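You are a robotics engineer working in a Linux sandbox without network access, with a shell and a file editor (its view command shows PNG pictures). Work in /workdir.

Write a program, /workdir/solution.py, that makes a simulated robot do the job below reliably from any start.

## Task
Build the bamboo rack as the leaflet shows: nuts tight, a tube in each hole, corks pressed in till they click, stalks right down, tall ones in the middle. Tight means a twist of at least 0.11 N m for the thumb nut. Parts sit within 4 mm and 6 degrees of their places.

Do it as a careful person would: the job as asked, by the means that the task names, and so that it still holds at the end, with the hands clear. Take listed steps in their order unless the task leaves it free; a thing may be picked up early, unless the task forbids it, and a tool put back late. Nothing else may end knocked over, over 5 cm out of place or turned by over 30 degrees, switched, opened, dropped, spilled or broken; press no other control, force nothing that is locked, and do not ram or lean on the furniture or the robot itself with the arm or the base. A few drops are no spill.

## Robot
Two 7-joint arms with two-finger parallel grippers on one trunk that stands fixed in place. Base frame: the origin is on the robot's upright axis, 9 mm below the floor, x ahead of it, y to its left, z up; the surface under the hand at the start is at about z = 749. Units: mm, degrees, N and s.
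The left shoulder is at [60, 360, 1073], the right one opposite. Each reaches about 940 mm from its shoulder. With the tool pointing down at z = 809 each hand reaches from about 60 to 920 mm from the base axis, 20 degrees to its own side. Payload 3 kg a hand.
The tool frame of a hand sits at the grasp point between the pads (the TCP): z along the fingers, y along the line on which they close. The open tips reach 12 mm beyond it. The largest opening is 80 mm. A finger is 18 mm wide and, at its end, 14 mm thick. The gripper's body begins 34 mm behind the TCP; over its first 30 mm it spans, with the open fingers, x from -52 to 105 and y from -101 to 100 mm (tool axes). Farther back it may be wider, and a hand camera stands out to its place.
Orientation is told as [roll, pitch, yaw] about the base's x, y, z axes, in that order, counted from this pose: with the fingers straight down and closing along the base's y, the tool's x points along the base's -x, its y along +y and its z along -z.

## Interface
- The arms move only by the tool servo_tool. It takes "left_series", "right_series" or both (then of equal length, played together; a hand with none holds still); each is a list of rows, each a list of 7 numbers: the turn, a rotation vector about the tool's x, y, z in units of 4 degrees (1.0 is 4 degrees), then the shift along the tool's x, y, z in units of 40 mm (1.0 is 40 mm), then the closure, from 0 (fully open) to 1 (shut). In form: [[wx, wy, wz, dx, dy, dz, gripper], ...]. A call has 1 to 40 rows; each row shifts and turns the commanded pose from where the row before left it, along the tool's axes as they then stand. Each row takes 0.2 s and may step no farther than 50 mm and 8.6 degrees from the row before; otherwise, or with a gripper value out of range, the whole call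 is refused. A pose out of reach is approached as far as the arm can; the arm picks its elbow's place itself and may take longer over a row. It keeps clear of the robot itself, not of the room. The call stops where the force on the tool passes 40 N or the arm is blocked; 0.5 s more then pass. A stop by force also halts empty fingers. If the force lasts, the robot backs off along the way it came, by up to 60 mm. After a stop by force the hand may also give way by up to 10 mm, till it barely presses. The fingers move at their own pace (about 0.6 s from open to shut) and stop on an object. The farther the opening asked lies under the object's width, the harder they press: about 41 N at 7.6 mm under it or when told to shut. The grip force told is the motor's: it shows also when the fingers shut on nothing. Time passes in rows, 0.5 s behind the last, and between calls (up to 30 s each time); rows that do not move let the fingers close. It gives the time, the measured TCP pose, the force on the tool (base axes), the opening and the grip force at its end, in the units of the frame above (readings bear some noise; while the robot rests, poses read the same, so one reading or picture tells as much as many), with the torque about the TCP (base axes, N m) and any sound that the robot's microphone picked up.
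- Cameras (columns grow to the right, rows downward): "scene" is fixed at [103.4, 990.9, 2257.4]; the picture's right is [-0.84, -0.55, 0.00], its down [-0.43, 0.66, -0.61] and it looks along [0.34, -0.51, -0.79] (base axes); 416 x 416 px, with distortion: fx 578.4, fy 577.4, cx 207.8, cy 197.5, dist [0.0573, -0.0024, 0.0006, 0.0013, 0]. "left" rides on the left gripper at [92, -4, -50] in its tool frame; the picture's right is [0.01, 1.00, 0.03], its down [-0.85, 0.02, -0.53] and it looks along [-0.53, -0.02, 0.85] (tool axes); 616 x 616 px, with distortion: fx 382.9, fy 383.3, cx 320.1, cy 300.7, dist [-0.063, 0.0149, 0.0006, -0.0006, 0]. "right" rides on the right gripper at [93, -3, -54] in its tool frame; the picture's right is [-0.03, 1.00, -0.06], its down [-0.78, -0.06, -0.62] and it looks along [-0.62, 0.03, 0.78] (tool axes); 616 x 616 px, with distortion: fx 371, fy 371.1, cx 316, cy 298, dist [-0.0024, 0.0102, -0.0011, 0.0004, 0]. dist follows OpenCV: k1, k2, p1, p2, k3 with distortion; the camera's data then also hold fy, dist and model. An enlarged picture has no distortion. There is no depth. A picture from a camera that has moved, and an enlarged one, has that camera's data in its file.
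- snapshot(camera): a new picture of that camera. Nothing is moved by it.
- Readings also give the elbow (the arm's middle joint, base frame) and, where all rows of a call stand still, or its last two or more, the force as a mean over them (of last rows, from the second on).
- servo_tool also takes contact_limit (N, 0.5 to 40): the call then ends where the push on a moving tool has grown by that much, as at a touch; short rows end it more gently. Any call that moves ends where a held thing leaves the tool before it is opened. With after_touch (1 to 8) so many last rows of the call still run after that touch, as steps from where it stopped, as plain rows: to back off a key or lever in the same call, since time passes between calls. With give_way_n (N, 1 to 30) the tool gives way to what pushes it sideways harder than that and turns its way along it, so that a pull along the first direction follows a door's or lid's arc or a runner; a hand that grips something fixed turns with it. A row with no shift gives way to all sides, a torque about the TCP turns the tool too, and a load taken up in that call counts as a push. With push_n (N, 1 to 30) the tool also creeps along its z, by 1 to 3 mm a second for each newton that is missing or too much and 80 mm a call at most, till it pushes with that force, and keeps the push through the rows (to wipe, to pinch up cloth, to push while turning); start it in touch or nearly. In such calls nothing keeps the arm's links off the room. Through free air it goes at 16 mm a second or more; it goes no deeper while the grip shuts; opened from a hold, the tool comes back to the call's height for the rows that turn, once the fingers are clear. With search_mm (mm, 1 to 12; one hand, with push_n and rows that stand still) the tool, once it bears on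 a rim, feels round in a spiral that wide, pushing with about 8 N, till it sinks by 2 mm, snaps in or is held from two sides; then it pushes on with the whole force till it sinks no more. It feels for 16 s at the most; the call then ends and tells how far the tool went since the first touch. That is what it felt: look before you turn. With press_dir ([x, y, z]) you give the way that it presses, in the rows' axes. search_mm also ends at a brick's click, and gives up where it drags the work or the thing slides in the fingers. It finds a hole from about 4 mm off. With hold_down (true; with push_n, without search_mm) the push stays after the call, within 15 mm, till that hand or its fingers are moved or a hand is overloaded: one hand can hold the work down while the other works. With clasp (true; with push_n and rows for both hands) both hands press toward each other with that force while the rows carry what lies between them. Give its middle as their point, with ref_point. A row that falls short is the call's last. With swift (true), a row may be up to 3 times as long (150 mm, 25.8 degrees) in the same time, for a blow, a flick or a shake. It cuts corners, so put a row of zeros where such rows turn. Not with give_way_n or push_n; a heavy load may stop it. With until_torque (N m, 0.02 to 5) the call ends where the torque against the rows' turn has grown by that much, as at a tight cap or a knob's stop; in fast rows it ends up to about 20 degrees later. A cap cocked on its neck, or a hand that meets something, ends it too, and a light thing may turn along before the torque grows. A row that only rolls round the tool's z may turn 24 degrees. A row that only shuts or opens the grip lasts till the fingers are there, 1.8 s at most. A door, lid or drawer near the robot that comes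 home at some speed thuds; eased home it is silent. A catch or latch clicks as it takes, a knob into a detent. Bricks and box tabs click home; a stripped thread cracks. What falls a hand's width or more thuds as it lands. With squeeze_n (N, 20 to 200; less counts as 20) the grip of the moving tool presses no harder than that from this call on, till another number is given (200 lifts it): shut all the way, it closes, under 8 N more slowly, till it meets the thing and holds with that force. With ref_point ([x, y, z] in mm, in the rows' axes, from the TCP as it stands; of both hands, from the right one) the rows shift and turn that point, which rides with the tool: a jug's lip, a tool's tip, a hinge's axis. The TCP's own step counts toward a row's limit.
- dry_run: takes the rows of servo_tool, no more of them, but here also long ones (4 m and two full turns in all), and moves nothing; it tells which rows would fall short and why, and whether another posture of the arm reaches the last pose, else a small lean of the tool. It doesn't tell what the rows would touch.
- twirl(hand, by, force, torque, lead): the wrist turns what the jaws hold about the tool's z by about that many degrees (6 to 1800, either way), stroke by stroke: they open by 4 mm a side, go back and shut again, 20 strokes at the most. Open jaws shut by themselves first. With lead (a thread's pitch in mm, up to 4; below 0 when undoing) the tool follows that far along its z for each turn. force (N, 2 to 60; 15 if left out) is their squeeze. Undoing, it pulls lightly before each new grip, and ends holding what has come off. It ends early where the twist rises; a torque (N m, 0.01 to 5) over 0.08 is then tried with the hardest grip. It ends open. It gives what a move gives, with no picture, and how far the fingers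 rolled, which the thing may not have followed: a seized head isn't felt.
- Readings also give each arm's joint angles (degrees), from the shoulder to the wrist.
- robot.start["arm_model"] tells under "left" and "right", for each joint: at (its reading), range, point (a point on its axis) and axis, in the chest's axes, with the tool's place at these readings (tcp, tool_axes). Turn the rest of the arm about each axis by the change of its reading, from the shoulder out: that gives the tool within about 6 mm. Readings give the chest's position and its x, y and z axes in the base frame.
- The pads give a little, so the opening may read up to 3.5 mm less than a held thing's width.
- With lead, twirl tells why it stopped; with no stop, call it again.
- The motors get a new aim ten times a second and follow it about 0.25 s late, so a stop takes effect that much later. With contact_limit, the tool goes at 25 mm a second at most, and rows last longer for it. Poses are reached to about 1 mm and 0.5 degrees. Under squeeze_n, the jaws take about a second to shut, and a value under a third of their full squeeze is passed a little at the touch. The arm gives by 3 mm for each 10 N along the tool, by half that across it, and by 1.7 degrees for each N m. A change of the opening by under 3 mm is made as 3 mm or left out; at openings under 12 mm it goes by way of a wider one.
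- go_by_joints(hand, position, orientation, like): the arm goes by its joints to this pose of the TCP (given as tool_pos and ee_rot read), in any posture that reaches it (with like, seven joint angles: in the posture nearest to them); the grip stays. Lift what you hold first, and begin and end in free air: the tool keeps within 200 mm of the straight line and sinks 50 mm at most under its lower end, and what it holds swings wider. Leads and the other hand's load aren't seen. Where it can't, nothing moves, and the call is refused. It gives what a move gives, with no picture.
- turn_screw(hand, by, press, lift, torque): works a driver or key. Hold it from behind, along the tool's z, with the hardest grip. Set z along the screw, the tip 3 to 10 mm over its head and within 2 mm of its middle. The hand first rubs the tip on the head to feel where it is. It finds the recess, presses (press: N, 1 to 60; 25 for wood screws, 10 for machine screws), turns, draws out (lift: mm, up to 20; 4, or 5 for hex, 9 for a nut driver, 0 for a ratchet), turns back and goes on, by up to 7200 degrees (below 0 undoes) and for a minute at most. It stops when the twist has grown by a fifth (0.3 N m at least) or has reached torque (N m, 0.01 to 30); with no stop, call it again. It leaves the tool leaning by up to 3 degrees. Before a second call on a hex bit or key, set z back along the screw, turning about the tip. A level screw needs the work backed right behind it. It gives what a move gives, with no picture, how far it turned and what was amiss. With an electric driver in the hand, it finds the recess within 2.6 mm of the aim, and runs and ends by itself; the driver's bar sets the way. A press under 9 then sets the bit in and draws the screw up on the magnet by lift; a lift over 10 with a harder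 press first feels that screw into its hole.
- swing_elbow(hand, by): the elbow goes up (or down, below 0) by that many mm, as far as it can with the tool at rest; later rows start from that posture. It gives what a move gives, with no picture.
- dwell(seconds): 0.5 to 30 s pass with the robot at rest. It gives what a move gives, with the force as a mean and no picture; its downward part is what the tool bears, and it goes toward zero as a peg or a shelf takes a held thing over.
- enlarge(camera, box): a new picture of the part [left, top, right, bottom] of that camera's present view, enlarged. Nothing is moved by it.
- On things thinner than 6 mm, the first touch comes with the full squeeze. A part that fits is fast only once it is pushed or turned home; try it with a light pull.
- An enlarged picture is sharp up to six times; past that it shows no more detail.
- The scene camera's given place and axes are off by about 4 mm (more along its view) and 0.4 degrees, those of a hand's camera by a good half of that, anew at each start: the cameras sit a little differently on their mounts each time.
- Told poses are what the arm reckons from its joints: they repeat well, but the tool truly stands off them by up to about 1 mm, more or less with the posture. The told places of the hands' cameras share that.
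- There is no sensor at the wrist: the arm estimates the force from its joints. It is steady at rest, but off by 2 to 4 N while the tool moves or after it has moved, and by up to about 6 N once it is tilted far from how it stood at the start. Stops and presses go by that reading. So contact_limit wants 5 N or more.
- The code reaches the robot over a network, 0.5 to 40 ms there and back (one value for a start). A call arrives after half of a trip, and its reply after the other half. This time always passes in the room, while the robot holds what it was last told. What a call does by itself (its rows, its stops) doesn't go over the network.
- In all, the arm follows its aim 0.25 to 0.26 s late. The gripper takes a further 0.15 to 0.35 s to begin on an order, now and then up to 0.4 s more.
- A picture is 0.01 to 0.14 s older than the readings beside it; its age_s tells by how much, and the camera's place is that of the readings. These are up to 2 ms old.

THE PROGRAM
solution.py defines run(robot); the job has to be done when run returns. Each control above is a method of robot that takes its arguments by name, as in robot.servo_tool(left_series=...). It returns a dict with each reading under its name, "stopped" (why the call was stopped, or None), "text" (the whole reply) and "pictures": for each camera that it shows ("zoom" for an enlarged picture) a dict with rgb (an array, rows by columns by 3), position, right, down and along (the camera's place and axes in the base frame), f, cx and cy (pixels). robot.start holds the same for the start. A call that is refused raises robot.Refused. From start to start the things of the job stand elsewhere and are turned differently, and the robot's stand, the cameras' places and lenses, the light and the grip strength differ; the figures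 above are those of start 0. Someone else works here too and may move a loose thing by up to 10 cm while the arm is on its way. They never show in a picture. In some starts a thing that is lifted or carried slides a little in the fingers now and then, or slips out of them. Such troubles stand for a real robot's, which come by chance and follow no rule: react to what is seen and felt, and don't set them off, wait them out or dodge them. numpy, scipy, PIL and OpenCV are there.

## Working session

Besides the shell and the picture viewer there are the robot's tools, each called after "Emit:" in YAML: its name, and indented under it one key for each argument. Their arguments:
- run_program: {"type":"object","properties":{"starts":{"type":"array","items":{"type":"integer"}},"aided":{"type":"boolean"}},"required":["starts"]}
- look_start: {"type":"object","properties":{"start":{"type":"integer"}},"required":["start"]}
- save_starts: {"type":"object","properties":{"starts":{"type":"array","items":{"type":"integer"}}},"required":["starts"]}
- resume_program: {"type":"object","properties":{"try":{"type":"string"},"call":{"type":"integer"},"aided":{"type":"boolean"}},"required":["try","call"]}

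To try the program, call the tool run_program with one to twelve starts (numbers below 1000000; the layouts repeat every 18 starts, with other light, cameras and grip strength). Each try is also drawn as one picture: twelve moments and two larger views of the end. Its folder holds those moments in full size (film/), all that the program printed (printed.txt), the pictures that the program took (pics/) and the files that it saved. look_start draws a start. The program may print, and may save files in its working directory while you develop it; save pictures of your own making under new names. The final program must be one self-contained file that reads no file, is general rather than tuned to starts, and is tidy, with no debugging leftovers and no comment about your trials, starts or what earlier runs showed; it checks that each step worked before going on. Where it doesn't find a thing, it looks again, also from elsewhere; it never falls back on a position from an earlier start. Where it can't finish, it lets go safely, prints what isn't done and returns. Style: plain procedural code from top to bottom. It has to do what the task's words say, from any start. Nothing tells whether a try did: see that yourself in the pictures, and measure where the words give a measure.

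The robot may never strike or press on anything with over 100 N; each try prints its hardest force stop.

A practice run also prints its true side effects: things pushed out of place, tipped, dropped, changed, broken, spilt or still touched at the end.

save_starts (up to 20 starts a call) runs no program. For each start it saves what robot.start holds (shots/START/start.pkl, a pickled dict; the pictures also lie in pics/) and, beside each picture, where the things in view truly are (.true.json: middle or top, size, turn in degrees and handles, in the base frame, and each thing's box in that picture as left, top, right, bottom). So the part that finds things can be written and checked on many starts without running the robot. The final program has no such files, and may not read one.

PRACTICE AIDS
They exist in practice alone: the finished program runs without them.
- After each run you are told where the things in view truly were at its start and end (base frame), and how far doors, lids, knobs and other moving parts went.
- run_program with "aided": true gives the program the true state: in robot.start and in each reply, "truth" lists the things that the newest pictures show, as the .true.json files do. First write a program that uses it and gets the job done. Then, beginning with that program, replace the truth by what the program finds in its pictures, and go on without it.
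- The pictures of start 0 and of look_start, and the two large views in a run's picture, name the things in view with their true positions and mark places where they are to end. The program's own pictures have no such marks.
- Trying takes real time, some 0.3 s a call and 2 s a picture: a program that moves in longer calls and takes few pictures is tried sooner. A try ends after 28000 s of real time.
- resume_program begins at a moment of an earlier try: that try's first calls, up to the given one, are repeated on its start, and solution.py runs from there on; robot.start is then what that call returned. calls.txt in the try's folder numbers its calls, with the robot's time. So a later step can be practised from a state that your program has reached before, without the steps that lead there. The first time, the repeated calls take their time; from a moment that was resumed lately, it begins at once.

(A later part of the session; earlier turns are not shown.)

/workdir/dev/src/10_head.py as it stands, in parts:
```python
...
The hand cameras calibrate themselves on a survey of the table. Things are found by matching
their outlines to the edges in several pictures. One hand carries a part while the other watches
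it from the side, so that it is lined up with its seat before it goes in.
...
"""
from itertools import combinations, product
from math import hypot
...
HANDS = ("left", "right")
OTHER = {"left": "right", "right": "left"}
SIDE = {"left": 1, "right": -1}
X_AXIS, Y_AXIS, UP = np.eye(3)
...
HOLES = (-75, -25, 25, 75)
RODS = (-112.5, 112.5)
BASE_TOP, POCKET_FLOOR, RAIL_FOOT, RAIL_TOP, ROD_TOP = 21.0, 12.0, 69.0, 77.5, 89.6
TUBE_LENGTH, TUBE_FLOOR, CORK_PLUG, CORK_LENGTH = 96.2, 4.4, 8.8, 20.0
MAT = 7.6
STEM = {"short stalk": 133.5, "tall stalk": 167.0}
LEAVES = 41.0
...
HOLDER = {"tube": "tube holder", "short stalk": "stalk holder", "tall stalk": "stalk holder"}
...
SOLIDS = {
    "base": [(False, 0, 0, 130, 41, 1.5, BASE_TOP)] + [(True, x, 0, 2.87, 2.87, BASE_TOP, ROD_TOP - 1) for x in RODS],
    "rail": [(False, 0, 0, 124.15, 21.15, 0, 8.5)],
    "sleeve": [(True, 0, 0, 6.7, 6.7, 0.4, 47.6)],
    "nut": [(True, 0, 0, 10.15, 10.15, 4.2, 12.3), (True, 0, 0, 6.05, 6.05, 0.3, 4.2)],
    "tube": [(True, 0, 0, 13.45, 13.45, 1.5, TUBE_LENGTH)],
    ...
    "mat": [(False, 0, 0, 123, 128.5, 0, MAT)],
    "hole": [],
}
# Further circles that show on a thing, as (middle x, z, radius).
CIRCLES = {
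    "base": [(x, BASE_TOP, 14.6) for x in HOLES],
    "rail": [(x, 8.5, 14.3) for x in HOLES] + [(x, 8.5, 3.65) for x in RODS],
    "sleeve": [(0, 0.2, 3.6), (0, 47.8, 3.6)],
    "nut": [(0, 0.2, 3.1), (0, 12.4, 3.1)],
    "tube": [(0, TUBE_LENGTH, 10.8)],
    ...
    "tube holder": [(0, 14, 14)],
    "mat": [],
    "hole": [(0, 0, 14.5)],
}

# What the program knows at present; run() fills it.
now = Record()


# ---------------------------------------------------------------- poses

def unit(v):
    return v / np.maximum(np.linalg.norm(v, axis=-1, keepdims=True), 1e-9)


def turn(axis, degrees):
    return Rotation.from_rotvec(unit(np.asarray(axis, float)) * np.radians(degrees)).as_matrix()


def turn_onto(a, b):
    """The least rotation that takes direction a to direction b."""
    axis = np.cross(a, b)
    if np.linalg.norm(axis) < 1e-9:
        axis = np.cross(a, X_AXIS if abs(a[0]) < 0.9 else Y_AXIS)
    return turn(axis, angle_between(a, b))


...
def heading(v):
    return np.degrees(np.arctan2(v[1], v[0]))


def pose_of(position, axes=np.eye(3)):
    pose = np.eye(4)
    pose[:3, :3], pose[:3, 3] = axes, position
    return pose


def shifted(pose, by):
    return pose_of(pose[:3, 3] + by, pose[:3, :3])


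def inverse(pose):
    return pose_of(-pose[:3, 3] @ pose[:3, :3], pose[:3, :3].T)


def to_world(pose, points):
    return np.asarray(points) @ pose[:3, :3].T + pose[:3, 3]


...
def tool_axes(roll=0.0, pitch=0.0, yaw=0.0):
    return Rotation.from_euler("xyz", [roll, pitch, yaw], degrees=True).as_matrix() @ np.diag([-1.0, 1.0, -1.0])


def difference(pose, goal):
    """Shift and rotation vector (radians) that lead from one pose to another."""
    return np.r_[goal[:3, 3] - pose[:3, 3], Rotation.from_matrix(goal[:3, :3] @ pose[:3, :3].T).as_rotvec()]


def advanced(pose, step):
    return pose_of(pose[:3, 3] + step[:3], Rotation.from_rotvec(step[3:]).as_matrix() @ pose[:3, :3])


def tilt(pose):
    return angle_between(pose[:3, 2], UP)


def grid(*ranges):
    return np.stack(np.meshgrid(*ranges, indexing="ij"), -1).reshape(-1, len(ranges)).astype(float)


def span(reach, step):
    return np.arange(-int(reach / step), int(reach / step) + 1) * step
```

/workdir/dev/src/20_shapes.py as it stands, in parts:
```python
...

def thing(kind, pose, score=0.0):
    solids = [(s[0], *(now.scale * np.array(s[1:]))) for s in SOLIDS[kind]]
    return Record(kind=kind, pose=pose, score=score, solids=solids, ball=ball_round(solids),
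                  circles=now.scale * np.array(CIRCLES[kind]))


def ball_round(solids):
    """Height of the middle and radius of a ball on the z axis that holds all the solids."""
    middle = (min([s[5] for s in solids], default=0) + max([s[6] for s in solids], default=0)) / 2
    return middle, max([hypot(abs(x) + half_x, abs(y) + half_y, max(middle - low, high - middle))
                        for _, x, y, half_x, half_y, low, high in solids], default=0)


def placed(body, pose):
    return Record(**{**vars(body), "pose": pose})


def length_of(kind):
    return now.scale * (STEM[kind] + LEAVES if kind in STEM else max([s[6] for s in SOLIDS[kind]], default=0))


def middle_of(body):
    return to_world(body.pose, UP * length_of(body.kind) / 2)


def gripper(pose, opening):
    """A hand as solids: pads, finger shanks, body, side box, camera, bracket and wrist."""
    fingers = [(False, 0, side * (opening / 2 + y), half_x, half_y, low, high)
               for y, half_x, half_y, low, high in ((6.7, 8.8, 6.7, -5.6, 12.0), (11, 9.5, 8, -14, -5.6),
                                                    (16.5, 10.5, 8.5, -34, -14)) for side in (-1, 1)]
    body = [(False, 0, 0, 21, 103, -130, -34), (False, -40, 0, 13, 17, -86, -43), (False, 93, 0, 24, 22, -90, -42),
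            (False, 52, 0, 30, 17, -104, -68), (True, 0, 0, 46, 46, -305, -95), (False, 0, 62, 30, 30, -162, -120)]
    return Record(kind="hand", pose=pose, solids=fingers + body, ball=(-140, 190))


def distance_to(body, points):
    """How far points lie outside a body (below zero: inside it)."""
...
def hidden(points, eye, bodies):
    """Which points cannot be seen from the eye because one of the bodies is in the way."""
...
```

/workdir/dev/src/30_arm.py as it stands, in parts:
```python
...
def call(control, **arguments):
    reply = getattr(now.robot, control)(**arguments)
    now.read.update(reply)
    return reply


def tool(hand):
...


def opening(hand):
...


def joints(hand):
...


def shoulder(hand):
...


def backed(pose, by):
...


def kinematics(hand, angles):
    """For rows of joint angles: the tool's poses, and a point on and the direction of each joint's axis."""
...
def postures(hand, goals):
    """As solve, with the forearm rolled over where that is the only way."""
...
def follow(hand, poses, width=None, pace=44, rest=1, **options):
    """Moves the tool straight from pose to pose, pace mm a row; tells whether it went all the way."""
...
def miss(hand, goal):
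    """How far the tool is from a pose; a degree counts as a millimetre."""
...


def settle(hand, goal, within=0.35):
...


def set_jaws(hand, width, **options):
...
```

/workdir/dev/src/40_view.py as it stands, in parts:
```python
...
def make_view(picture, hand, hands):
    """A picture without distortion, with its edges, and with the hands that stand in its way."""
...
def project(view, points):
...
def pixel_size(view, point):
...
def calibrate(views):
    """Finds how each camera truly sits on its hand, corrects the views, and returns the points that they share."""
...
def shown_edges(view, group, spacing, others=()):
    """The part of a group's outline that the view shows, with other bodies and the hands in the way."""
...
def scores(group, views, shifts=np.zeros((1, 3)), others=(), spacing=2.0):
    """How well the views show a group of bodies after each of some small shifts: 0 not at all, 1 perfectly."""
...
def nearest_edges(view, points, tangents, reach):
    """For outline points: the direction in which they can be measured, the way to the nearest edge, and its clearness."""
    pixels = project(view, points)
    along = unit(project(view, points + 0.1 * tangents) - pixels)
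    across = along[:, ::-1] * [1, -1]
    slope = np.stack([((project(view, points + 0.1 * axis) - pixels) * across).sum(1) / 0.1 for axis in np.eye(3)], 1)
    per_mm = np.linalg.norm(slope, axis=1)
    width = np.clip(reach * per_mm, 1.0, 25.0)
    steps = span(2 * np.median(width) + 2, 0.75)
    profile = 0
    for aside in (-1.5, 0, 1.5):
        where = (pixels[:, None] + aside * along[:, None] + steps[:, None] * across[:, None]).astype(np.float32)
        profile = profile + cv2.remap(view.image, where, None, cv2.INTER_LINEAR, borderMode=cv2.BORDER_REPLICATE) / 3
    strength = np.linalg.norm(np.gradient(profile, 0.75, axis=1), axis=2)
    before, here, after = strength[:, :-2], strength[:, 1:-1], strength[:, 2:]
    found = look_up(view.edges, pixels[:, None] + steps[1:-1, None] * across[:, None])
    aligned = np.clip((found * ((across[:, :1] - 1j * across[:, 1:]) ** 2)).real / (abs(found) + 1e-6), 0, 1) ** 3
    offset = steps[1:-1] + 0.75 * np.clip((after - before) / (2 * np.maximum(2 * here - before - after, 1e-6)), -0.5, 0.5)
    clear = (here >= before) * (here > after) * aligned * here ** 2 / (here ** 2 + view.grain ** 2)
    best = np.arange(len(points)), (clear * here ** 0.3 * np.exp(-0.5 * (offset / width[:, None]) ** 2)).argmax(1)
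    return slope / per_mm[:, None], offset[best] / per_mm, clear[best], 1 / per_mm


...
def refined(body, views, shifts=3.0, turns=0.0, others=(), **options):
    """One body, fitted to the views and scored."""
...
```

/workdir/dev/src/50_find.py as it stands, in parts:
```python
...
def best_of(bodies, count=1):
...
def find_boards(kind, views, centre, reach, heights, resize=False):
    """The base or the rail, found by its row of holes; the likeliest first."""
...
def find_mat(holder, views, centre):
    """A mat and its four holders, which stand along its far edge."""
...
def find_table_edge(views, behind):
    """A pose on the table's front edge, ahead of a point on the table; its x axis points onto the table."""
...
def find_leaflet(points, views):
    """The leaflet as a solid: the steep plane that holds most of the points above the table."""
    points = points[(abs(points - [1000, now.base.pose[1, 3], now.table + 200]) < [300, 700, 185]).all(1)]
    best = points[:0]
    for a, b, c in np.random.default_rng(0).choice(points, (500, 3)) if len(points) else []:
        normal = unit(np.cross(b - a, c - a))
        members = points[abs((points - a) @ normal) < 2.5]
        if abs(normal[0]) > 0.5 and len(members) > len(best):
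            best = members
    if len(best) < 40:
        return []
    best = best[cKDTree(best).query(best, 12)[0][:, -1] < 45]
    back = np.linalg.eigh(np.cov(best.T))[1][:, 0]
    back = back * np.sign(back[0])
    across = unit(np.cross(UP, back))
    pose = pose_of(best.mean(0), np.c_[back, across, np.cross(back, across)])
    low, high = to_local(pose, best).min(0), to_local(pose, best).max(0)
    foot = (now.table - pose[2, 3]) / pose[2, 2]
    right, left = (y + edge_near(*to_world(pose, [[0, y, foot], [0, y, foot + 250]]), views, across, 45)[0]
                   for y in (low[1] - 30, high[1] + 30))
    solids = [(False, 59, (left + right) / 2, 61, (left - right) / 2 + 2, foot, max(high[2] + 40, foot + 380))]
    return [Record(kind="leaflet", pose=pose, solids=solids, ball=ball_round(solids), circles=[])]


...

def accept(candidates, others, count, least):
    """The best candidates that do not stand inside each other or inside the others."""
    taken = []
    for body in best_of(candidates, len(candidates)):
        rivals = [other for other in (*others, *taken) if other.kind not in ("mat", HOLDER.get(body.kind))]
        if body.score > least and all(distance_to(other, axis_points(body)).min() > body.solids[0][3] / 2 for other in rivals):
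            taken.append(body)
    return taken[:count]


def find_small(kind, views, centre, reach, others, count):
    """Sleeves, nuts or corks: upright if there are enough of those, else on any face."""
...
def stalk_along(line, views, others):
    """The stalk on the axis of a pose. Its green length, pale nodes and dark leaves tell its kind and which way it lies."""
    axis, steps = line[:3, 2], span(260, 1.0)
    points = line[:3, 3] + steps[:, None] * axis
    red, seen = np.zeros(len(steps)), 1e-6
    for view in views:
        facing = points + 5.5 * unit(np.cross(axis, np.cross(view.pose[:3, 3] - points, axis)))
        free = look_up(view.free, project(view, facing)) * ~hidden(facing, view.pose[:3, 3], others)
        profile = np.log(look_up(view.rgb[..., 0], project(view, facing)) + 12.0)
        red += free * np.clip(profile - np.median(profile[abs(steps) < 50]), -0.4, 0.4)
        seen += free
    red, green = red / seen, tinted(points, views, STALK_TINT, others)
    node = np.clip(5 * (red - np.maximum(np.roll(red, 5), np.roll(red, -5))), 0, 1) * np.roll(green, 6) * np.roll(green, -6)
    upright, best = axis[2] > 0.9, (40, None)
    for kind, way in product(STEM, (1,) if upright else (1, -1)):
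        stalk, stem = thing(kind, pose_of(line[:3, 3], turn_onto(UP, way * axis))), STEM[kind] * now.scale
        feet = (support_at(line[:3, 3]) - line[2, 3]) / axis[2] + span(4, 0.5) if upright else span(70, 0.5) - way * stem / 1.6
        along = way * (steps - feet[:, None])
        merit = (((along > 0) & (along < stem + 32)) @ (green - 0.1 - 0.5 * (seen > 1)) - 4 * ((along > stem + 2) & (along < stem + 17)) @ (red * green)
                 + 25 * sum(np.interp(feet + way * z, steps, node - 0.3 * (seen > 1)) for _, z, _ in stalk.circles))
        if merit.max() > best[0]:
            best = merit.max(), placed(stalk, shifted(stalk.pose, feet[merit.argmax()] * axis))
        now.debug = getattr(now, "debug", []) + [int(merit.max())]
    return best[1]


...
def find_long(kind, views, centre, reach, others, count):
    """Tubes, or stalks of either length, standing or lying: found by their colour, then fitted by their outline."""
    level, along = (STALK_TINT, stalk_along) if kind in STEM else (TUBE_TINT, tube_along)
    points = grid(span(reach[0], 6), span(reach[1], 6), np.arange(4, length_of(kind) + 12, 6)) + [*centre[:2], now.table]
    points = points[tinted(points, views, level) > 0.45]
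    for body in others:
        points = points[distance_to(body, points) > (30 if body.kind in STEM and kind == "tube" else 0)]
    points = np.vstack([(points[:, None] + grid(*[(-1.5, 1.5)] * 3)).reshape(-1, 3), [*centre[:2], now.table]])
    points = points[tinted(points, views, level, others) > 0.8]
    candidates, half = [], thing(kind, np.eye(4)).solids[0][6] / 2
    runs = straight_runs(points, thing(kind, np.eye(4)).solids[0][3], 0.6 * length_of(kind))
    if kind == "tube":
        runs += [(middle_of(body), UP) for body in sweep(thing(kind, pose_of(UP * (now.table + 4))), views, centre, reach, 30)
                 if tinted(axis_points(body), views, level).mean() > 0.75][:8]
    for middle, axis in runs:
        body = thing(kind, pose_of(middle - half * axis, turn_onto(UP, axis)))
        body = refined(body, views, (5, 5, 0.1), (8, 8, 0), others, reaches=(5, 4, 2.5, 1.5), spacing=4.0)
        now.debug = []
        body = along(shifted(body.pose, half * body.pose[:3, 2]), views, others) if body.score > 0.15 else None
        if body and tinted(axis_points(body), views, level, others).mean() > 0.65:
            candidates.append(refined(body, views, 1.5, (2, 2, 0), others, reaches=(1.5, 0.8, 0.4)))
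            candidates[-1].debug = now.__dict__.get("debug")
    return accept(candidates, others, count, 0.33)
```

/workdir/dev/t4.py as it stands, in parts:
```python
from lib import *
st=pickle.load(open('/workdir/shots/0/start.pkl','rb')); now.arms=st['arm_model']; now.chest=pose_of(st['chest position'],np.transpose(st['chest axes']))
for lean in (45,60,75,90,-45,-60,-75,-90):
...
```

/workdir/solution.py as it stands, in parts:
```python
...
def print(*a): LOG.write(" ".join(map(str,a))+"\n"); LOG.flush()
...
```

```bash
cd /workdir/dev; python3 - <<'E'
p='src/10_head.py'; s=open(p).read()
s=s.replace('''    "hole": [],
}
# Further''','''    "rests": [(False, x, -18, 7, 22, 0, 17.5) for x in (-50, 50)] + [(True, x, -90, 6, 6, 0, 24.5) for x in (-34, 34)],
    "hole": [],
}
# Further''').replace('''    "mat": [],
''','').replace("from itertools import","from functools import cache\nfrom itertools import")
s=s.replace('''# What the program knows''','''# The leaflet's steps as (kind, x and z of its foot on the base).
STEPS = ([("sleeve", x, BASE_TOP) for x in RODS] + [("rail", 0, RAIL_FOOT)] + [("nut", x, RAIL_TOP) for x in RODS]
         + [("tube", x, POCKET_FLOOR) for x in HOLES] + [("cork", x, TUBE_TOP - CORK_PLUG) for x in HOLES]
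         + [("tall stalk" if abs(x) < 50 else "short stalk", x, POCKET_FLOOR + TUBE_FLOOR) for x in (-75, 75, -25, 25)])
# The height at which the foot of a part meets the rack.
ENTRY = {"sleeve": ROD_TOP, "rail": ROD_TOP, "nut": ROD_TOP, "tube": RAIL_TOP, "cork": TUBE_TOP,
         **dict.fromkeys(STEM, TUBE_TOP - CORK_PLUG + CORK_LENGTH)}

# What the program knows''').replace("MAT = 7.6\n","TUBE_TOP = POCKET_FLOOR + TUBE_LENGTH\nMAT = 7.6\n")
s=s.replace('''now = Record()
''','''now = Record()


class Setback(Exception):
    """A step did not work out."""
''')
open(p,'w').write(s)
p='src/20_shapes.py'; s=open(p).read()
s=s.replace("np.array(CIRCLES[kind])","np.array(CIRCLES.get(kind, []))")
s=s.replace('''def thing(kind, pose, score=0.0):
    solids = [(s[0], *(now.scale * np.array(s[1:]))) for s in SOLIDS[kind]]
    return Record(kind=kind, pose=pose, score=score, solids=solids, ball=ball_round(solids),
                  circles=now.scale * np.array(CIRCLES.get(kind, [])))


def ball_round(solids):
    """Height of the middle and radius of a ball on the z axis that holds all the solids."""
    middle = (min([s[5] for s in solids], default=0) + max([s[6] for s in solids], default=0)) / 2
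    return middle, max([hypot(abs(x) + half_x, abs(y) + half_y, max(middle - low, high - middle))
                        for _, x, y, half_x, half_y, low, high in solids], default=0)
''','''def make_body(kind, pose, solids, circles=(), score=0.0):
    """A rigid body. Its ball, given by the height of its middle and its radius, holds all its solids."""
    middle = (min([s[5] for s in solids], default=0) + max([s[6] for s in solids], default=0)) / 2
    radius = max([hypot(abs(x) + half_x, abs(y) + half_y, max(middle - low, high - middle))
                  for _, x, y, half_x, half_y, low, high in solids], default=0)
    return Record(kind=kind, pose=pose, solids=solids, circles=circles, score=score, ball=(middle, radius))


def thing(kind, pose, score=0.0):
    solids = [(s[0], *(now.scale * np.array(s[1:]))) for s in SOLIDS[kind]]
    return make_body(kind, pose, solids, now.scale * np.array(CIRCLES.get(kind, [])), score)


def with_leaves(body):
    if body.kind not in STEM:
        return body
    stem = body.solids[0][6]
    return make_body(body.kind, body.pose, body.solids + [(True, 0, 0, 9, 9, stem, stem + 14),
                                                          (True, 0, 0, 16, 16, stem + 14, length_of(body.kind))])
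''')
s=s.replace('''    return Record(kind="hand", pose=pose, solids=fingers + body, ball=(-140, 190))
''','''    return make_body("hand", pose, fingers + body)


def surface(solids, spacing):
    points = []
    for is_round, x, y, half_x, half_y, low, high in solids:
        half = np.array([half_x, half_y, (high - low) / 2])
        cube = grid(*[np.linspace(-1, 1, int(2 * size / spacing) + 2) for size in half])
        cube = cube[abs(cube).max(1) == 1]
        if is_round:
            cube[:, :2] = unit(cube[:, :2]) * abs(cube[:, :2]).max(1, keepdims=True)
        points.append(cube * half + [x, y, (low + high) / 2])
    return np.vstack(points)
''')
open(p,'w').write(s)
p='src/50_find.py'; s=open(p).read()
s=s.replace('''[Record(kind="leaflet", pose=pose, solids=solids, ball=ball_round(solids), circles=[])]''','''[make_body("leaflet", pose, solids)]''')
s=s.replace('''        now.debug = getattr(now, "debug", []) + [int(merit.max())]
''','').replace('''        now.debug = []
''','').replace('''            candidates[-1].debug = now.__dict__.get("debug")
''','')
s=s.replace('''def accept(candidates, others, count, least):
    """The best candidates that do not stand inside each other or inside the others."""
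    taken = []
''','''def accept(candidates, others, count, least):
    """The best candidates that rest on something and do not stand inside each other or inside the others."""
    taken = []
''').replace('''for other in rivals):
            taken.append(body)
''','''for other in rivals):
            skin = to_world(body.pose, surface(with_leaves(body).solids, 4.0))
            gaps = [skin[:, 2].min() - now.table] + [distance_to(other, skin).min() for other in (*others, *taken)]
            if gaps[0] > -8 and min(gaps) < 4.5:
                taken.append(body)
''')
open(p,'w').write(s)
E
cat > src/60_plan.py <<'E'
# ---------------------------------------------------------------- planning

def rack():
    return [now.base] + [thing(kind, now.base.pose @ pose) for kind, pose in now.mounted]


def all_but(*bodies):
    return [body for body in (*now.scenery, *now.parts, *rack()) if all(body is not other for other in bodies)]


def obstacles(*without):
    return [with_leaves(body) for body in all_but(*without)] + now.rests


def held_part():
    return thing(now.held.kind, tool(now.held.hand) @ now.held.pose)


def arm_bodies(hand, pose, angles):
    _, _, _, elbow, wrist, _, _ = kinematics(hand, angles[None])[1][0]
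    forearm = make_body("hand", pose_of(wrist, turn_onto(UP, unit(elbow - wrist))), [(True, 0, 0, 75, 75, -60, 440)])
    return [gripper(pose, opening(hand)), forearm]


@cache
def hand_skin():
    """Points on the shut hand, the gap that each needs, and the way in which it moves as the jaws open."""
    solids = gripper(np.eye(4), 0.01).solids
    parts = [(surface(solids[:2], 3.5), 1.0, 0.5), (surface(solids[2:6], 5), 2.0, 0.5), (surface(solids[6:], 12), 7.0, 0)]
    return (np.vstack([points for points, _, _ in parts]), np.concatenate([np.full(len(points), gap) for points, gap, _ in parts]),
            np.vstack([np.sign(points) * Y_AXIS * share for points, _, share in parts]))


def arm_skin(hand, pose, angles, width, load=None):
    """Points on a hand, its forearm and what it holds, and the gap that each needs."""
    points, gaps, opens = hand_skin()
    _, _, _, elbow, wrist, _, _ = kinematics(hand, angles[None])[1][0]
    held = to_world(load.pose, surface(with_leaves(thing(load.kind, load.pose)).solids, 8)) if load else np.zeros((0, 3))
    points = to_world(pose, np.vstack([points + width * opens, held]))
    return np.vstack([points, np.linspace(wrist, elbow, 6)]), np.r_[gaps, np.zeros(len(held)), np.full(6, 80)]


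def clearance(points, gaps, bodies, enough):
    """By how much the points clear the bodies, beyond the gaps that they need; at most what is enough."""
    for body in bodies:
        near = ((points - to_world(body.pose, UP * body.ball[0])) ** 2).sum(1) < (body.ball[1] + gaps + max(enough, 0)) ** 2
        if near.any():
            enough = min(enough, (distance_to(body, points[near]) - gaps[near]).min())
    return enough


def grips(kind):
    """The ways to hold a thing: the tool's pose in the thing's frame, the width between the pads, and a cost."""
    def grip(pad_middle, lean, width, cost):
        axes = tool_axes(0, lean, 0)
        return Record(pose=pose_of(pad_middle - PAD_AHEAD * axes[:, 2], axes), lean=lean, width=width, cost=cost)

    def extent(lean):
        return PAD_HALF * (abs(np.cos(np.radians(lean))) + abs(np.sin(np.radians(lean))))

    size, width = now.scale, 2 * thing(kind, np.eye(4)).solids[0][4]
    if kind == "base":
        return [grip([x * size, side * 26.2 * size, POCKET_FLOOR * size + 1.5 + extent(lean)], lean, 29.5 * size, abs(x) / 10 + abs(lean) / 4)
                for x, side, lean in product(HOLES, (-1, 1), (0, -10, 10))]
    if kind == "rail":
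        return [grip([x, 0, 4.2], lean, width, abs(x) / 12 + abs(lean) / 10) for x, lean in product(span(50, 12.5), (0, -12, 12))]
    ways = []
    for lean in (*span(90, 15), -110, 110, -135, 135):
        if kind in ("nut", "cork"):
            heights = [extent(lean) + (2.5 if kind == "nut" else 9.5) if abs(lean) <= 90 else length_of(kind) - extent(lean) - 1.5]
        else:
            heights = size * np.array(GRIP_HEIGHTS[kind])
        shallow = extent(lean) - width / 2 + 1.2
        for (rank, height), out in product(enumerate(heights), (0, shallow / 2, shallow) if abs(lean) >= 45 and shallow > 0 else (0,)):
            way = grip([np.sign(lean) * out, 0, height], lean, width, rank + out / 5 + abs(lean) / (30 if kind == "cork" else 90))
            points, gaps, _ = hand_skin()
            if distance_to(with_leaves(thing(kind, np.eye(4))), to_world(way.pose, points[gaps > 2])).min() > 2:
                ways.append(way)
    return ways


def same_poses(body):
    """The poses in which a body would look just as it does."""
    if body.kind in ("base", "rail"):
        return np.array([body.pose @ pose_of(0, turn(UP, spin)) for spin in ((0,) if body.kind == "base" else (0, 180))])
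    pose = body.pose @ pose_of(0, turn(UP, heading(body.pose[2 if tilt(body.pose) > 5 else 0, :3])))
    ends = [pose, pose @ pose_of(UP * length_of("sleeve"), turn(Y_AXIS, 180))] if body.kind == "sleeve" else [pose]
    return np.array([end @ pose_of(0, turn(UP, spin)) for end in ends for spin in range(0, 360, 10)])


def crowding(hand, pose, angles, width, bodies):
    """The cost of working with open jaws at a pose, coming along the tool and leaving upward; and how far to open."""
    flat = [body for body in bodies if body.kind == "mat"]
    bodies = [body for body in bodies if body.kind != "mat"]
    best = np.inf, 0
    for play, cost in ((14, 0), (9, 0.7), (5, 2.5)):
        points, gaps = arm_skin(hand, pose, angles, width + play)
        if cost < best[0] and min((points[:, 2] - gaps).min() - now.table, clearance(points, gaps, flat, 1)) > -0.8:
            room = 8
            for way, direction in [(0, UP), *product((12, 26, 42, 60, 85), (UP, -pose[:3, 2]))]:
                room = clearance(points + way * direction, gaps, bodies, room) if room > 0 else room
            best = min(best, (cost + (8 - room) ** 2 / 10 if room > 0 else np.inf, width + play))
    return best


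def plan_transfer(parts, targets, ways, hands=HANDS):
    """The easiest way to take one of the parts to one of the targets in one grip, or None."""
    bodies = [*parts, *targets]

    @cache
    def reachable(hand, number):
        poses = same_poses(bodies[number])[None] @ np.array([way.pose for way in ways])[:, None]
        angles, cost = postures(hand, poses)
        cost += abs(angles[:, 6]) / 120 + abs(angles[:, 4]) / 150 + np.linalg.norm(bodies[number].pose[:3, 3] - shoulder(hand)) / 100
        return poses, angles.reshape(len(ways), -1, 7), cost.reshape(len(ways), -1) + getattr(bodies[number], "cost", 0)

    @cache
    def easiest(hand, number, k):
        poses, angles, costs = (values[k] for values in reachable(hand, number))
        around = obstacles(getattr(bodies[number], "origin", bodies[number]), *parts[:len(parts) == 1])
        best = Record(cost=np.inf)
        for spin in np.argsort(costs):
            if costs[spin] < best.cost:
                cost, width = crowding(hand, poses[spin], angles[spin], ways[k].width + getattr(bodies[number], "skew", 0), around)
                if costs[spin] + cost < best.cost:
                    best = Record(cost=costs[spin] + cost, pose=poses[spin], width=width, body=bodies[number])
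        return best

    options = [(ways[k].cost + reachable(hand, i)[2][k].min() + reachable(hand, j)[2][k].min(), hand, i, j, k)
               for hand, i, j, k in product(hands, range(len(parts)), range(len(parts), len(bodies)), range(len(ways)))]
    best, least = None, np.inf
    for bound, hand, i, j, k in sorted(options):
        if bound < least and easiest(hand, j, k).cost < np.inf:
            pick, put = easiest(hand, i, k), easiest(hand, j, k)
            if ways[k].cost + pick.cost + put.cost < least:
                best, least = Record(hand=hand, grip=ways[k], pick=pick, put=put), ways[k].cost + pick.cost + put.cost
    note("plan", best and (best.hand, "lean", best.grip.lean, best.grip.pose[:3, 3], "pick", best.pick.pose, best.pick.width, best.pick.cost, "put", best.put.pose, best.put.width, best.put.cost))
    return best


def route(hand, goal, width):
    """Poses and postures on the lowest way to a goal that keeps well clear of everything: up, across and down."""
    start, load = tool(hand), now.held if now.held and now.held.hand == hand else None
    first, last = joints(hand), postures(hand, goal)[0][0]
    around = obstacles(now.base if load and load.kind == "base" else None)
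    shares = np.linspace(0, 1, 25)[:, None]
    angles = first + shares * (last - first)
    turned = kinematics(hand, angles)[0]
    misfits = difference(turned[0], start) * (1 - shares) + difference(turned[-1], goal) * shares
    turned = [advanced(pose, misfit) for pose, misfit in zip(turned, misfits)]
    line = start[:3, 3] + shares * (goal[:3, 3] - start[:3, 3])
    effort = np.cumsum([0] + [max(np.linalg.norm(line[1] - line[0]), 300 * np.linalg.norm(difference(a, b)[3:]))
                              for a, b in zip(turned, turned[1:])])
    knots = np.unique(np.r_[np.searchsorted(effort, np.arange(0, effort[-1] - 15, 30)), 0, 24])
    for height in min(start[2, 3], goal[2, 3]) + np.arange(0, 400, 20):
        way = [(pose_of([*line[k, :2], max(line[k, 2], height)], turned[k][:3, :3]), angles[k]) for k in knots]
        enough = min(22, 0.3 * effort[-1])
        skins = (arm_skin(hand, pose, posture, width, load) for pose, posture in way)
        if height > now.table + 380 or all(clearance(points[:-6], gaps[:-6], around, enough) >= enough and points[:, 2].min() > now.table + enough for points, gaps in skins):
            break
    return way


def view_pose(hand, point, azimuth, elevation, distance):
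    """The tool's pose from which its camera looks at a point."""
    direction = turn(UP, azimuth) @ turn(Y_AXIS, elevation)[:, 0]
    axes = tool_axes(0, elevation - 60, azimuth)
    return pose_of(point - distance * direction - axes @ now.camera[hand][:3, 3], axes)


def drawn_in(hand, pose):
    """The nearest pose toward the shoulder that the arm reaches with ease."""
    inward = unit((shoulder(hand) - pose[:3, 3]) * [1, 1, 0])
    poses = [shifted(pose, way * inward) for way in range(0, 400, 10)]
    return poses[np.argmin(np.maximum(postures(hand, poses)[1], 1) + np.arange(len(poses)) / 20)]


E
cat > src/70_moves.py <<'E'
# ---------------------------------------------------------------- moving and looking

def rest_pose(hand):
    return pose_of([380, SIDE[hand] * 520, 1150], tool_axes())


def travel(hand, goal, width=None):
    """Takes a hand through free air to a pose; the other arm makes room first."""
    other = OTHER[hand]
    if np.isinf(postures(hand, goal)[1][0]):
        raise Setback("a place is out of reach")
    way = route(hand, goal, max(opening(hand), width or 0))
    in_the_way = arm_bodies(other, tool(other), joints(other))
    if not np.allclose(goal, rest_pose(hand)) and miss(other, rest_pose(other)) > 20:
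        if any(clearance(*arm_skin(hand, pose, angles, 80, now.held), in_the_way, 40) < 40 for pose, angles in way[1:]):
            travel(other, rest_pose(other))
    corners = [pose for pose, _ in way]
    rises, sinks = corners[0][2, 3] > tool(hand)[2, 3] + 1, corners[-1][2, 3] > goal[2, 3] + 1
    arrived = follow(hand, corners[:1] * 2 * rises + corners[4:-2:4] + corners[-1:] * 2 * sinks + [goal], width)
    check_hold(hand)
    wanted = way[-1][1]
    if not arrived and np.linalg.norm(now.read[hand + "_contact_force"]) > 15:
        raise Setback("the arm met something on its way")
    if miss(hand, goal) > 3 or np.linalg.norm(kinematics(hand, wanted[None])[1][0, 3] - now.read[hand + "_elbow"]) > 90:
        note("posture reset", miss(hand, goal), joints(hand), wanted)
        high = shifted(goal, UP * max(0, now.table + 330 - goal[2, 3]))
        follow(hand, [shifted(tool(hand), UP * max(0, high[2, 3] - tool(hand)[2, 3]))])
        orientation = Rotation.from_matrix(high[:3, :3] @ tool_axes()).as_euler("xyz", degrees=True)
        call("go_by_joints", hand=hand, position=high[:3, 3].tolist(), orientation=orientation.tolist(), like=wanted.tolist())
        follow(hand, [goal])
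        check_hold(hand)
        if miss(hand, goal) > 3:
            raise Setback("the arm fell short")


def check_hold(hand):
    """Raises a setback if what the hand held has left it."""
    if now.held and now.held.hand == hand and opening(hand) < now.held.width - 5:
        now.lost, now.held = held_part(), None
        raise Setback(f"the {now.lost.kind} slipped out")


def look(hand, point=None, radius=0):
    """A view from a hand's camera; with a point, enlarged to that many mm around it."""
    hands = [gripper(tool(h), opening(h)) for h in HANDS]
    if point is None:
        return make_view(now.robot.snapshot(camera=hand)["pictures"][hand], hand, hands)
    lens = camera_at(hand, tool(hand))
    half = np.clip(radius / pixel_size(lens, point), lens.size / 12, lens.size / 2 - 1)
    middle = np.clip(project(lens, point), half, lens.size - half)
    box = np.r_[middle - half, middle + half].astype(int).tolist()
    return make_view(now.robot.enlarge(camera=hand, box=box)["pictures"]["zoom"], hand, hands)


def camera_at(hand, pose):
    return placed(now.lens[hand], pose @ now.camera[hand] @ now.camera_error[hand])


def look_from(hand, point, azimuth, elevation, distance):
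    pose = drawn_in(hand, view_pose(hand, np.array(point, float), azimuth, elevation, distance))
    travel(hand, shifted(pose, UP * max(0, now.table + 290 - pose[2, 3])), 80)
    return look(hand)


def find_base():
    """Looks over the table until the base shows; gives its rough place and the views taken."""
    views = []
    for aside, hand in product((0, 250, -250), HANDS):
        aim = np.array([710, 80 + aside + 60 * SIDE[hand], now.table])
        views.append(look_from(hand, aim, -35 * SIDE[hand], 55, 520))
        found = [board for view in views[-2:] for board in find_boards("base", [view], aim, (250, 400), [now.table], True)]
        if hand == HANDS[-1] and found and best_of(found)[0].score > 0.6:
            return best_of(found)[0], views
    raise Setback("the base is nowhere to be seen")


def survey():
    """Looks at the whole table from many sides, calibrates the cameras on it and finds everything."""
    now.base, views = find_base()
    middles = {hand: np.array([740, now.base.pose[1, 3] + 290 * SIDE[hand], now.table]) for hand in HANDS}
    for hand in HANDS[::-1]:
        travel(OTHER[hand], rest_pose(OTHER[hand]))
        side = SIDE[hand]
        views += [look_from(hand, middles[hand] + side * aside * Y_AXIS, side * azimuth, elevation, distance)
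                  for aside, azimuth, elevation, distance in SURVEY]
    points = calibrate(views)
    now.scale = now.base.scale
    base, shifts = thing("base", now.base.pose), grid(span(24, 2), span(24, 2), span(30, 2))
    base = placed(base, shifted(base.pose, shifts[scores([base], views, shifts, spacing=8.0).argmax()]))
    now.base = refined(base, views, 4, (0.2, 0.2, 3), spacing=4.0, resize=True)
    if now.base.score < 0.5:
        raise Setback("the base is not where it seemed to be")
    now.table = now.base.pose[2, 3]
    centre, reach = np.array([780, now.base.pose[1, 3], now.table]), (300, 640)
    now.parts = [rail for rail in find_boards("rail", views, centre, reach, [now.table + 17.5], True)[:1] if rail.score > 0.6]
    now.scale = now.parts[0].scale if now.parts else now.scale
    now.base = refined(thing("base", now.base.pose), views, 1, (0.2, 0.2, 1), spacing=4.0)
    now.table_edge = find_table_edge(views, now.base.pose[:3, 3])
    now.scenery = find_leaflet(points, views)
    for holder, hand in (("tube holder", "left"), ("stalk holder", "right")):
        mat = find_mat(holder, views, middles[hand])
        now.scenery += mat
        now.rests += [thing("rests", body.pose) for body in mat[:holder == "tube holder"]]
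    for kind in ("short stalk", "tube", "cork", "sleeve", "nut"):
        find_missing(kind, views, centre, reach)
    note("survey", now.scale, now.table, [(body.kind, body.pose, body.score) for body in all_but()])
    show("survey", views[3:7:3] + views[9:13:3], all_but())


def missing(kind):
    """How many parts of a kind are unaccounted for; both kinds of stalk count together."""
    kinds = STEM if kind in STEM else (kind,)
    known = [part.kind for part in now.parts] + [name for name, _ in now.mounted]
    return sum(step[0] in kinds for step in STEPS) - sum(name in kinds for name in known)


def find_missing(kind, views, centre, reach):
    if missing(kind) > 0 and kind == "rail":
        heights = now.table + np.array([17.5, 0, 8, 22, 13])
        now.parts += [rail for rail in find_boards(kind, views, centre, reach, heights)[:1] if rail.score > 0.55]
    elif missing(kind) > 0:
        now.parts += (find_long if kind in HOLDER else find_small)(kind, views, centre, reach, all_but(), missing(kind))


def watch(hand, point, work):
    """Puts a hand where its camera sees a point from the side while the other hand works there in the given poses."""
    other = OTHER[hand]
    worker = [body for pose, angles in zip(work, postures(other, work)[0]) for body in arm_bodies(other, pose, angles)]
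    sight = heading(point - camera_at(other, work[0]).pose[:3, 3])
    poses = [tool(hand)] + [view_pose(hand, point, *place) for place in product(range(0, 360, 15), (20, 32), (340, 420, 520))]
    angles, costs = postures(hand, poses)
    for k, pose in enumerate(poses):
        lens = camera_at(hand, pose)
        toward = point - lens.pose[:3, 3]
        marks = point + np.array([[0], [12], [-8]]) * UP
        opaque = [body for body in obstacles() if body.kind in STEM] + [worker[0], gripper(pose, 80)]
        if abs(project(lens, point) / lens.size - 0.5).max() > 0.38 or hidden(marks, lens.pose[:3, 3], opaque)[[0, 2]].any():
            costs[k] += 10
        costs[k] += (4 * np.cos(np.radians(heading(toward) - sight)) ** 2 + np.linalg.norm(toward) / 150
                     + (k > 0) * (1.5 + abs(angles[k] - joints(hand)).max() / 100))
    for k in np.argsort(costs)[:np.isfinite(costs).sum()]:
        skin = arm_skin(hand, poses[k], angles[k], 80)
        if clearance(*skin, obstacles(), 30) >= 30 and clearance(*skin, worker, 55) >= 55:
            note("watch", hand, k, costs[k], poses[k])
            if k:
                travel(hand, poses[k], 80)
            return
    note("no watch pose")


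E
cat > src/80_steps.py <<'E'
# ---------------------------------------------------------------- the job

def sighted(body, views, reach=8.0):
    """A resting body, found again near where it was."""
    others = all_but(body)
    shifts = grid(span(reach, 0.7), span(reach, 0.7), [0])
    body = placed(body, shifted(body.pose, shifts[scores([body], views, shifts, others).argmax()]))
    body = fit([[body]], [(pose_of(middle_of(body)), (2, 2, 0.3), (0.1, 0.1, 2))], views, (1.5, 0.8, 0.5, 0.3), others)[0][0]
    body.score = scores([body], views, others=others)[0]
    return body


def pick_up(plan):
    """Looks at the part once more from close by, takes it and lifts it clear."""
    hand, part = plan.hand, getattr(plan.pick.body, "origin", plan.pick.body)
    travel(hand, backed(plan.pick.pose, 55), plan.pick.width)
    view = look(hand)
    seen = sighted(part, [view])
    note("sighted", part.kind, seen.score, difference(part.pose, seen.pose))
    show("pick", [view], [seen])
    if seen.score < 0.35:
        now.lost = part
        raise Setback(f"the {part.kind} is not where it was")
    grasp = seen.pose @ inverse(part.pose) @ plan.pick.pose
    follow(hand, [backed(grasp, 32)], pace=15)
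    if not follow(hand, [grasp], pace=5, contact_limit=7):
        note("touched", miss(hand, grasp))
        if miss(hand, grasp) > 3:
            now.lost = part
            raise Setback(f"something is in the way of the {part.kind}")
        grasp = shifted(grasp, UP * (tool(hand)[2, 3] + 1 - grasp[2, 3]))
    settle(hand, grasp, 0.5)
    set_jaws(hand, 0, squeeze_n=20 if part.kind in STEM else 200)
    now.held = Record(hand=hand, kind=part.kind, width=opening(hand),
                      pose=inverse(tool(hand)) @ grasp @ inverse(plan.grip.pose))
    now.held.pose[1, 3] = inverse(plan.grip.pose)[1, 3]
    now.parts = [other for other in now.parts if other is not part]
    if not -4.5 < opening(hand) - plan.grip.width < 2:
        now.lost, now.held = part, None
        raise Setback(f"the jaws missed the {part.kind}")
    follow(hand, [shifted(tool(hand), UP * (4 if part.kind == "base" else 45))], pace=15)
    check_hold(hand)


def release(hand, width):
    set_jaws(hand, width)
    now.held = None
    follow(hand, [backed(tool(hand), 55)], pace=20)


def measure_hold(views, group, first):
    """Fits the held part and the rack to the views, and notes where both are."""
    hand, part = now.held.hand, held_part()
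    if first:
        shifts = grid(span(8, 0.7), [0], span(10, 0.7)) @ tool(hand)[:3, :3].T
        swings = [thing(part.kind, tool(hand) @ pose_of(0, turn(Y_AXIS, angle)) @ now.held.pose) for angle in span(12, 1.5)]
        match = np.array([scores([body], views, shifts, group) for body in swings])
        match -= 0.004 * (np.linalg.norm(shifts, axis=1) + abs(span(12, 1.5))[:, None])
        swing, shift = np.unravel_index(match.argmax(), match.shape)
        part = placed(part, shifted(swings[swing].pose, shifts[shift]))
        shifts = grid(span(6, 0.7), span(6, 0.7), [0])
        shift = shifts[scores(group, views, shifts, [part]).argmax()]
        group = [placed(body, shifted(body.pose, shift)) for body in group]
    slacks = [(tool(hand), (1.5, 0.7, 1.5), (0.5, 2, 0.5)), (group[0].pose, (2, 2, 0.7), (0.1, 0.1, 1))]
    (part,), group = fit([[part], group], slacks, views, (1.5, 0.8, 0.5, 0.3), spacing=1.5)
    part.score, group[0].score = scores([part], views, others=group)[0], scores(group, views, others=[part])[0]
    note("measured", part.score, difference(now.held.pose, inverse(tool(hand)) @ part.pose) * [1, 1, 1, 57, 57, 57], "rack", group[0].score, difference(now.base.pose, group[0].pose) * [1, 1, 1, 57, 57, 57])
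    show("align", views, [part] + group)
    return part, group


def line_up(kind, x):
    """Brings the held part upright and exactly over its seat; gives the tool's pose at which its foot meets the rack."""
    hand = now.held.hand
    for attempt in range(5):
        entry = now.base.pose @ pose_of(now.scale * np.array([x, 0, ENTRY[kind]]))
        spots = to_world(entry, [[now.scale * end, 0, 0] for end in (RODS if kind == "rail" else (0,))])
        views = [look(hand)] + [look(OTHER[hand], spot + UP * length_of(kind) / 5, 42 + length_of(kind) / 4) for spot in spots]
        part, group = measure_hold(views, rack(), attempt == 0)
        now.held.pose, now.base = inverse(tool(hand)) @ part.pose, group[0]
        entry = now.base.pose @ pose_of(now.scale * np.array([x, 0, ENTRY[kind]]))
        if kind == "rail":
            entry = entry @ pose_of(0, turn(UP, 0 if entry[:3, 0] @ part.pose[:3, 0] > 0 else 180))
        else:
            entry[:3, :3] = turn_onto(part.pose[:3, 2], UP) @ part.pose[:3, :3]
        error = difference(part.pose, entry)
        goal = entry @ inverse(now.held.pose)
        note("error", error * [1, 1, 1, 57, 57, 57])
        settle(hand, shifted(goal, UP * HOVER / 2), 0.25)
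        check_hold(hand)
        if np.hypot(*error[:2]) < 1.0 and np.degrees(np.linalg.norm(error[3:])) < 1.5:
            return goal
    raise Setback(f"the {kind} would not line up")


def mount(kind, x, z):
    seat = thing(kind, now.base.pose @ pose_of(now.scale * np.array([x, 0, z])))
    ways = [way for way in grips(kind) if abs(way.lean) <= {"nut": 0, "cork": 45}.get(kind, 90)]
    plan = plan_transfer([part for part in now.parts if part.kind == kind], [seat], ways)
    hand, depth = plan.hand, now.scale * (ENTRY[kind] - z)
    above = shifted(plan.put.pose, UP * (depth + HOVER))
    pick_up(plan)
    watch(OTHER[hand], seat.pose[:3, 3] + UP * (depth + HOVER / 2), [above, plan.put.pose, shifted(above, 80 * UP), tool(hand)])
    travel(hand, above)
    entry = line_up(kind, x)
    home = shifted(entry, -UP * depth)
    follow(hand, [shifted(home, -UP * 1.5)], pace=5, contact_limit=6)
    note("inserted", difference(home, tool(hand)))
    show("in", [look(OTHER[hand], seat.pose[:3, 3] + UP * depth, 45)], [])
    if kind == "nut":
        for _ in range(4):
            call("twirl", hand=hand, by=1800, lead=1.0, torque=0.15)
            show("twirl", [look(OTHER[hand], seat.pose[:3, 3] + UP * depth, 45)], [])
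            if "1800" not in now.read["text"] and now.read["stopped"]:
                break
    if kind == "cork":
        follow(hand, [], rest=12, push_n=28, press_dir=(-UP @ tool(hand)[:3, :3]).tolist())
        note("pressed", difference(home, tool(hand)))
    release(hand, plan.put.width)
    views = [look(hand), look(OTHER[hand], seat.pose[:3, 3] + UP * max(depth, length_of(kind) / 2), 60)]
    now.mounted.append((kind, pose_of(now.scale * np.array([x, 0, z]))))
    show("done", views, rack())


def run(robot):
    start = robot.start
    vars(now).update(robot=robot, read=dict(start), arms=start["arm_model"], closure=dict.fromkeys(HANDS, 0.0),
                     chest=pose_of(start["chest position"], np.transpose(start["chest axes"])), scale=1.0, table=745.0,
                     camera_error=dict.fromkeys(HANDS, np.eye(4)), scenery=[], rests=[], parts=[], mounted=[], held=None, lost=None)
    now.base = thing("base", pose_of([700, 0, now.table]))
    now.lens = {hand: make_view(start["pictures"][hand], hand, []) for hand in HANDS}
    now.camera = {hand: inverse(tool(hand)) @ now.lens[hand].pose for hand in HANDS}
    survey()
    build()


def build():
    for step in STEPS[len(now.mounted):]:
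        checkpoint(step)
        mount(*step)
E
python3 - <<'E'
p='/workdir/dev/src/10_head.py'; s=open(p).read()
s=s.replace('''# What the program knows''','''HOVER = 12.0

# The pads' middle lies this far ahead of the TCP; long parts are held at these heights, the best first.
PAD_AHEAD, PAD_HALF = 3.2, 8.8
GRIP_HEIGHTS = {"sleeve": (39, 24), "tube": (84, 48, 12), "short stalk": (119, 85, 45), "tall stalk": (122, 152, 137, 90, 50)}
# Views of each half of the table as (outward shift of the aim, outward azimuth, elevation, distance).
SURVEY = ((-290, 0, 58, 400), (-200, -20, 82, 400), (0, 60, 55, 420), (0, 0, 52, 430), (50, 0, 85, 400), (0, -85, 58, 410))

# What the program knows''').replace("CORK_LENGTH)}\n\nHOVER","CORK_LENGTH)}\nHOVER")
open(p,'w').write(s)
E
cat > debug.py <<'E'

# ================= development aids (not part of the final program)
import pickle, time, traceback, os
_LOG = open("log.txt", "w"); _T0 = time.time(); _N = [0, 0]
def _f(v):
    if isinstance(v, np.ndarray) and v.shape == (4, 4):
        e = Rotation.from_matrix(v[:3, :3]).as_matrix()
        return "<%s z%s x%s>" % (_f(v[:3, 3]), _f(np.round(e[:, 2], 2) + 0), int(heading(e[:, 0])))
    if isinstance(v, (list, tuple, np.ndarray)): return "[" + " ".join(_f(x) for x in v) + "]"
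    if isinstance(v, (float, np.floating)): return ("%.2f" % v if abs(v) < 10 else "%.1f" % v).rstrip("0").rstrip(".")
    return str(v)
def note(*a):
    _LOG.write("%4d %5.0f #%d " % (time.time() - _T0, getattr(now, "read", {}).get("time_s", 0), _N[0]) + " ".join(_f(x) for x in a) + "\n"); _LOG.flush()
def show(tag, views, bodies):
    ims = []
    for view in views:
        im = view.rgb.copy()
        for b in bodies:
            P, _ = shown_edges(view, [b], max(.5, 6 * pixel_size(view, b.pose[:3, 3])), [o for o in bodies if o is not b])
            for u in project(view, P): cv2.circle(im, (int(u[0] * 8), int(u[1] * 8)), 5, (255, 0, 255), -1, cv2.LINE_AA, 3)
        ims.append(im[::-1, ::-1])
    _N[1] += 1
    cv2.imwrite("d%03d_%s.jpg" % (_N[1], tag), np.hstack(ims)[..., ::-1]); note("pic", _N[1], tag)
    if KEEP: pickle.dump(dict(scale=now.scale, views=[dict(jpg=cv2.imencode(".jpg", v.rgb, [1, 97, cv2.IMWRITE_JPEG_SAMPLING_FACTOR, cv2.IMWRITE_JPEG_SAMPLING_FACTOR_444])[1], pose=v.pose, f=v.f, centre=v.centre, hand=v.hand, hands=v.hands) for v in views], bodies=bodies, state=_state()), open("d%03d.pkl" % _N[1], "wb"))
def _state():
    s = {k: v for k, v in vars(now).items() if k != "robot"}
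    s["read"] = {k: v for k, v in s["read"].items() if k != "pictures"}
    s["lens"] = {h: Record(f=v.f, centre=v.centre, size=v.size, pose=v.pose) for h, v in s["lens"].items()}
    return s
class _Stop(BaseException): pass
def checkpoint(*a):
    note("=====", *a); pickle.dump(_state(), open("state%d.pkl" % _N[0], "wb"))
    if STOP is not None and len(now.mounted) >= STOP: raise _Stop
class _Robot:
    def __init__(s, r): s.r = r; s.start = r.start; s.Refused = r.Refused
    def __getattr__(s, name):
        def f(**k):
            try: r = getattr(s.r, name)(**k)
            except s.r.Refused as e: _N[0] += 1; note("REFUSED", name, e); raise
            _N[0] += 1
            if name not in ("snapshot", "enlarge"):
                h = k.get("hand") or ("left" if "left_series" in k else "right")
                extra = [l for l in r["text"].split("\n") if l and not l.startswith(("left_", "right_", "chest", "time_s"))]
                _LOG.write("          #%d . %s %s %s %s -> %s F%s w%s %s\n" % (_N[0], name[:5], h[0], len(k.get(h + "_series", [])), _f([(a, b) for a, b in k.items() if "series" not in a and a != "hand"]), _f(r.get(h + "_tool_pos")), _f(r.get(h + "_contact_force")), r.get(h + "_grip_width"), " | ".join(extra) + (" STOPPED=%s" % r["stopped"] if r["stopped"] else "")))
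            return r
        return f
_run = run
def run(robot):
    try:
        if RESUME:
            vars(now).update(pickle.loads(RESUME[1])); _N[0] = RESUME[0]; now.robot = _Robot(robot); now.read.update(robot.start)
            (EXPERIMENT or build)()
        else: _run(_Robot(robot))
    except _Stop: pass
    except Exception: note(traceback.format_exc()); print("CRASH", traceback.format_exc()[-600:])
    note("END")
E
cat > build.py <<'E'
"""build.py [final] [stop=N] [resume=RUN:CALL] [exp=file] [keep=0]"""
import sys,glob,re
A=dict(a.split('=') if '=' in a else (a,1) for a in sys.argv[1:])
s=''.join(open(f).read() for f in sorted(glob.glob('/workdir/dev/src/*.py')))
if 'final' in A:
    s=''.join(l for l in s.splitlines(True) if not re.match(r'\s*(note|show|checkpoint)\(',l))
else:
    s+=open('/workdir/dev/debug.py').read()+f"STOP={A.get('stop')}\nKEEP={A.get('keep',1)}\nEXPERIMENT=None\n"
    if 'resume' in A:
        r,c=A['resume'].split(':'); s+=f"RESUME=({c},{open(f'/workdir/runs/{r}/state{c}.pkl','rb').read()!r})\n"
    else: s+="RESUME=None\n"
    if 'exp' in A: s+=open(A['exp']).read()
compile(s,'solution.py','exec'); open('/workdir/solution.py','w').write(s); print(s.count('\n'),'lines')
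E
cat >> lib.py <<'E'
exec(open('/workdir/dev/debug.py').read().split('def note')[0].replace('open("log.txt", "w")','None'))
def note(*a): print(*[_f(x) for x in a])
def show(*a): pass
def checkpoint(*a): pass
def state(run,n):
    vars(now).update(pickle.load(open(f'/workdir/runs/{run}/state{n}.pkl','rb')))
def shot(run,n):
    d=pickle.load(open(f'/workdir/runs/{run}/d{n:03d}.pkl','rb')); vars(now).update(d['state']); V=[]
    for v in d['views']:
        w=make_view(dict(rgb=cv2.imdecode(v['jpg'],1),f=v['f'],cx=v['centre'][0],cy=v['centre'][1],right=X_AXIS,down=Y_AXIS,along=UP,position=UP),v['hand'],v['hands']); w.pose=v['pose']; V.append(w)
    return V,d['bodies']
E
python3 build.py stop=5
```

```text
1399 lines
```

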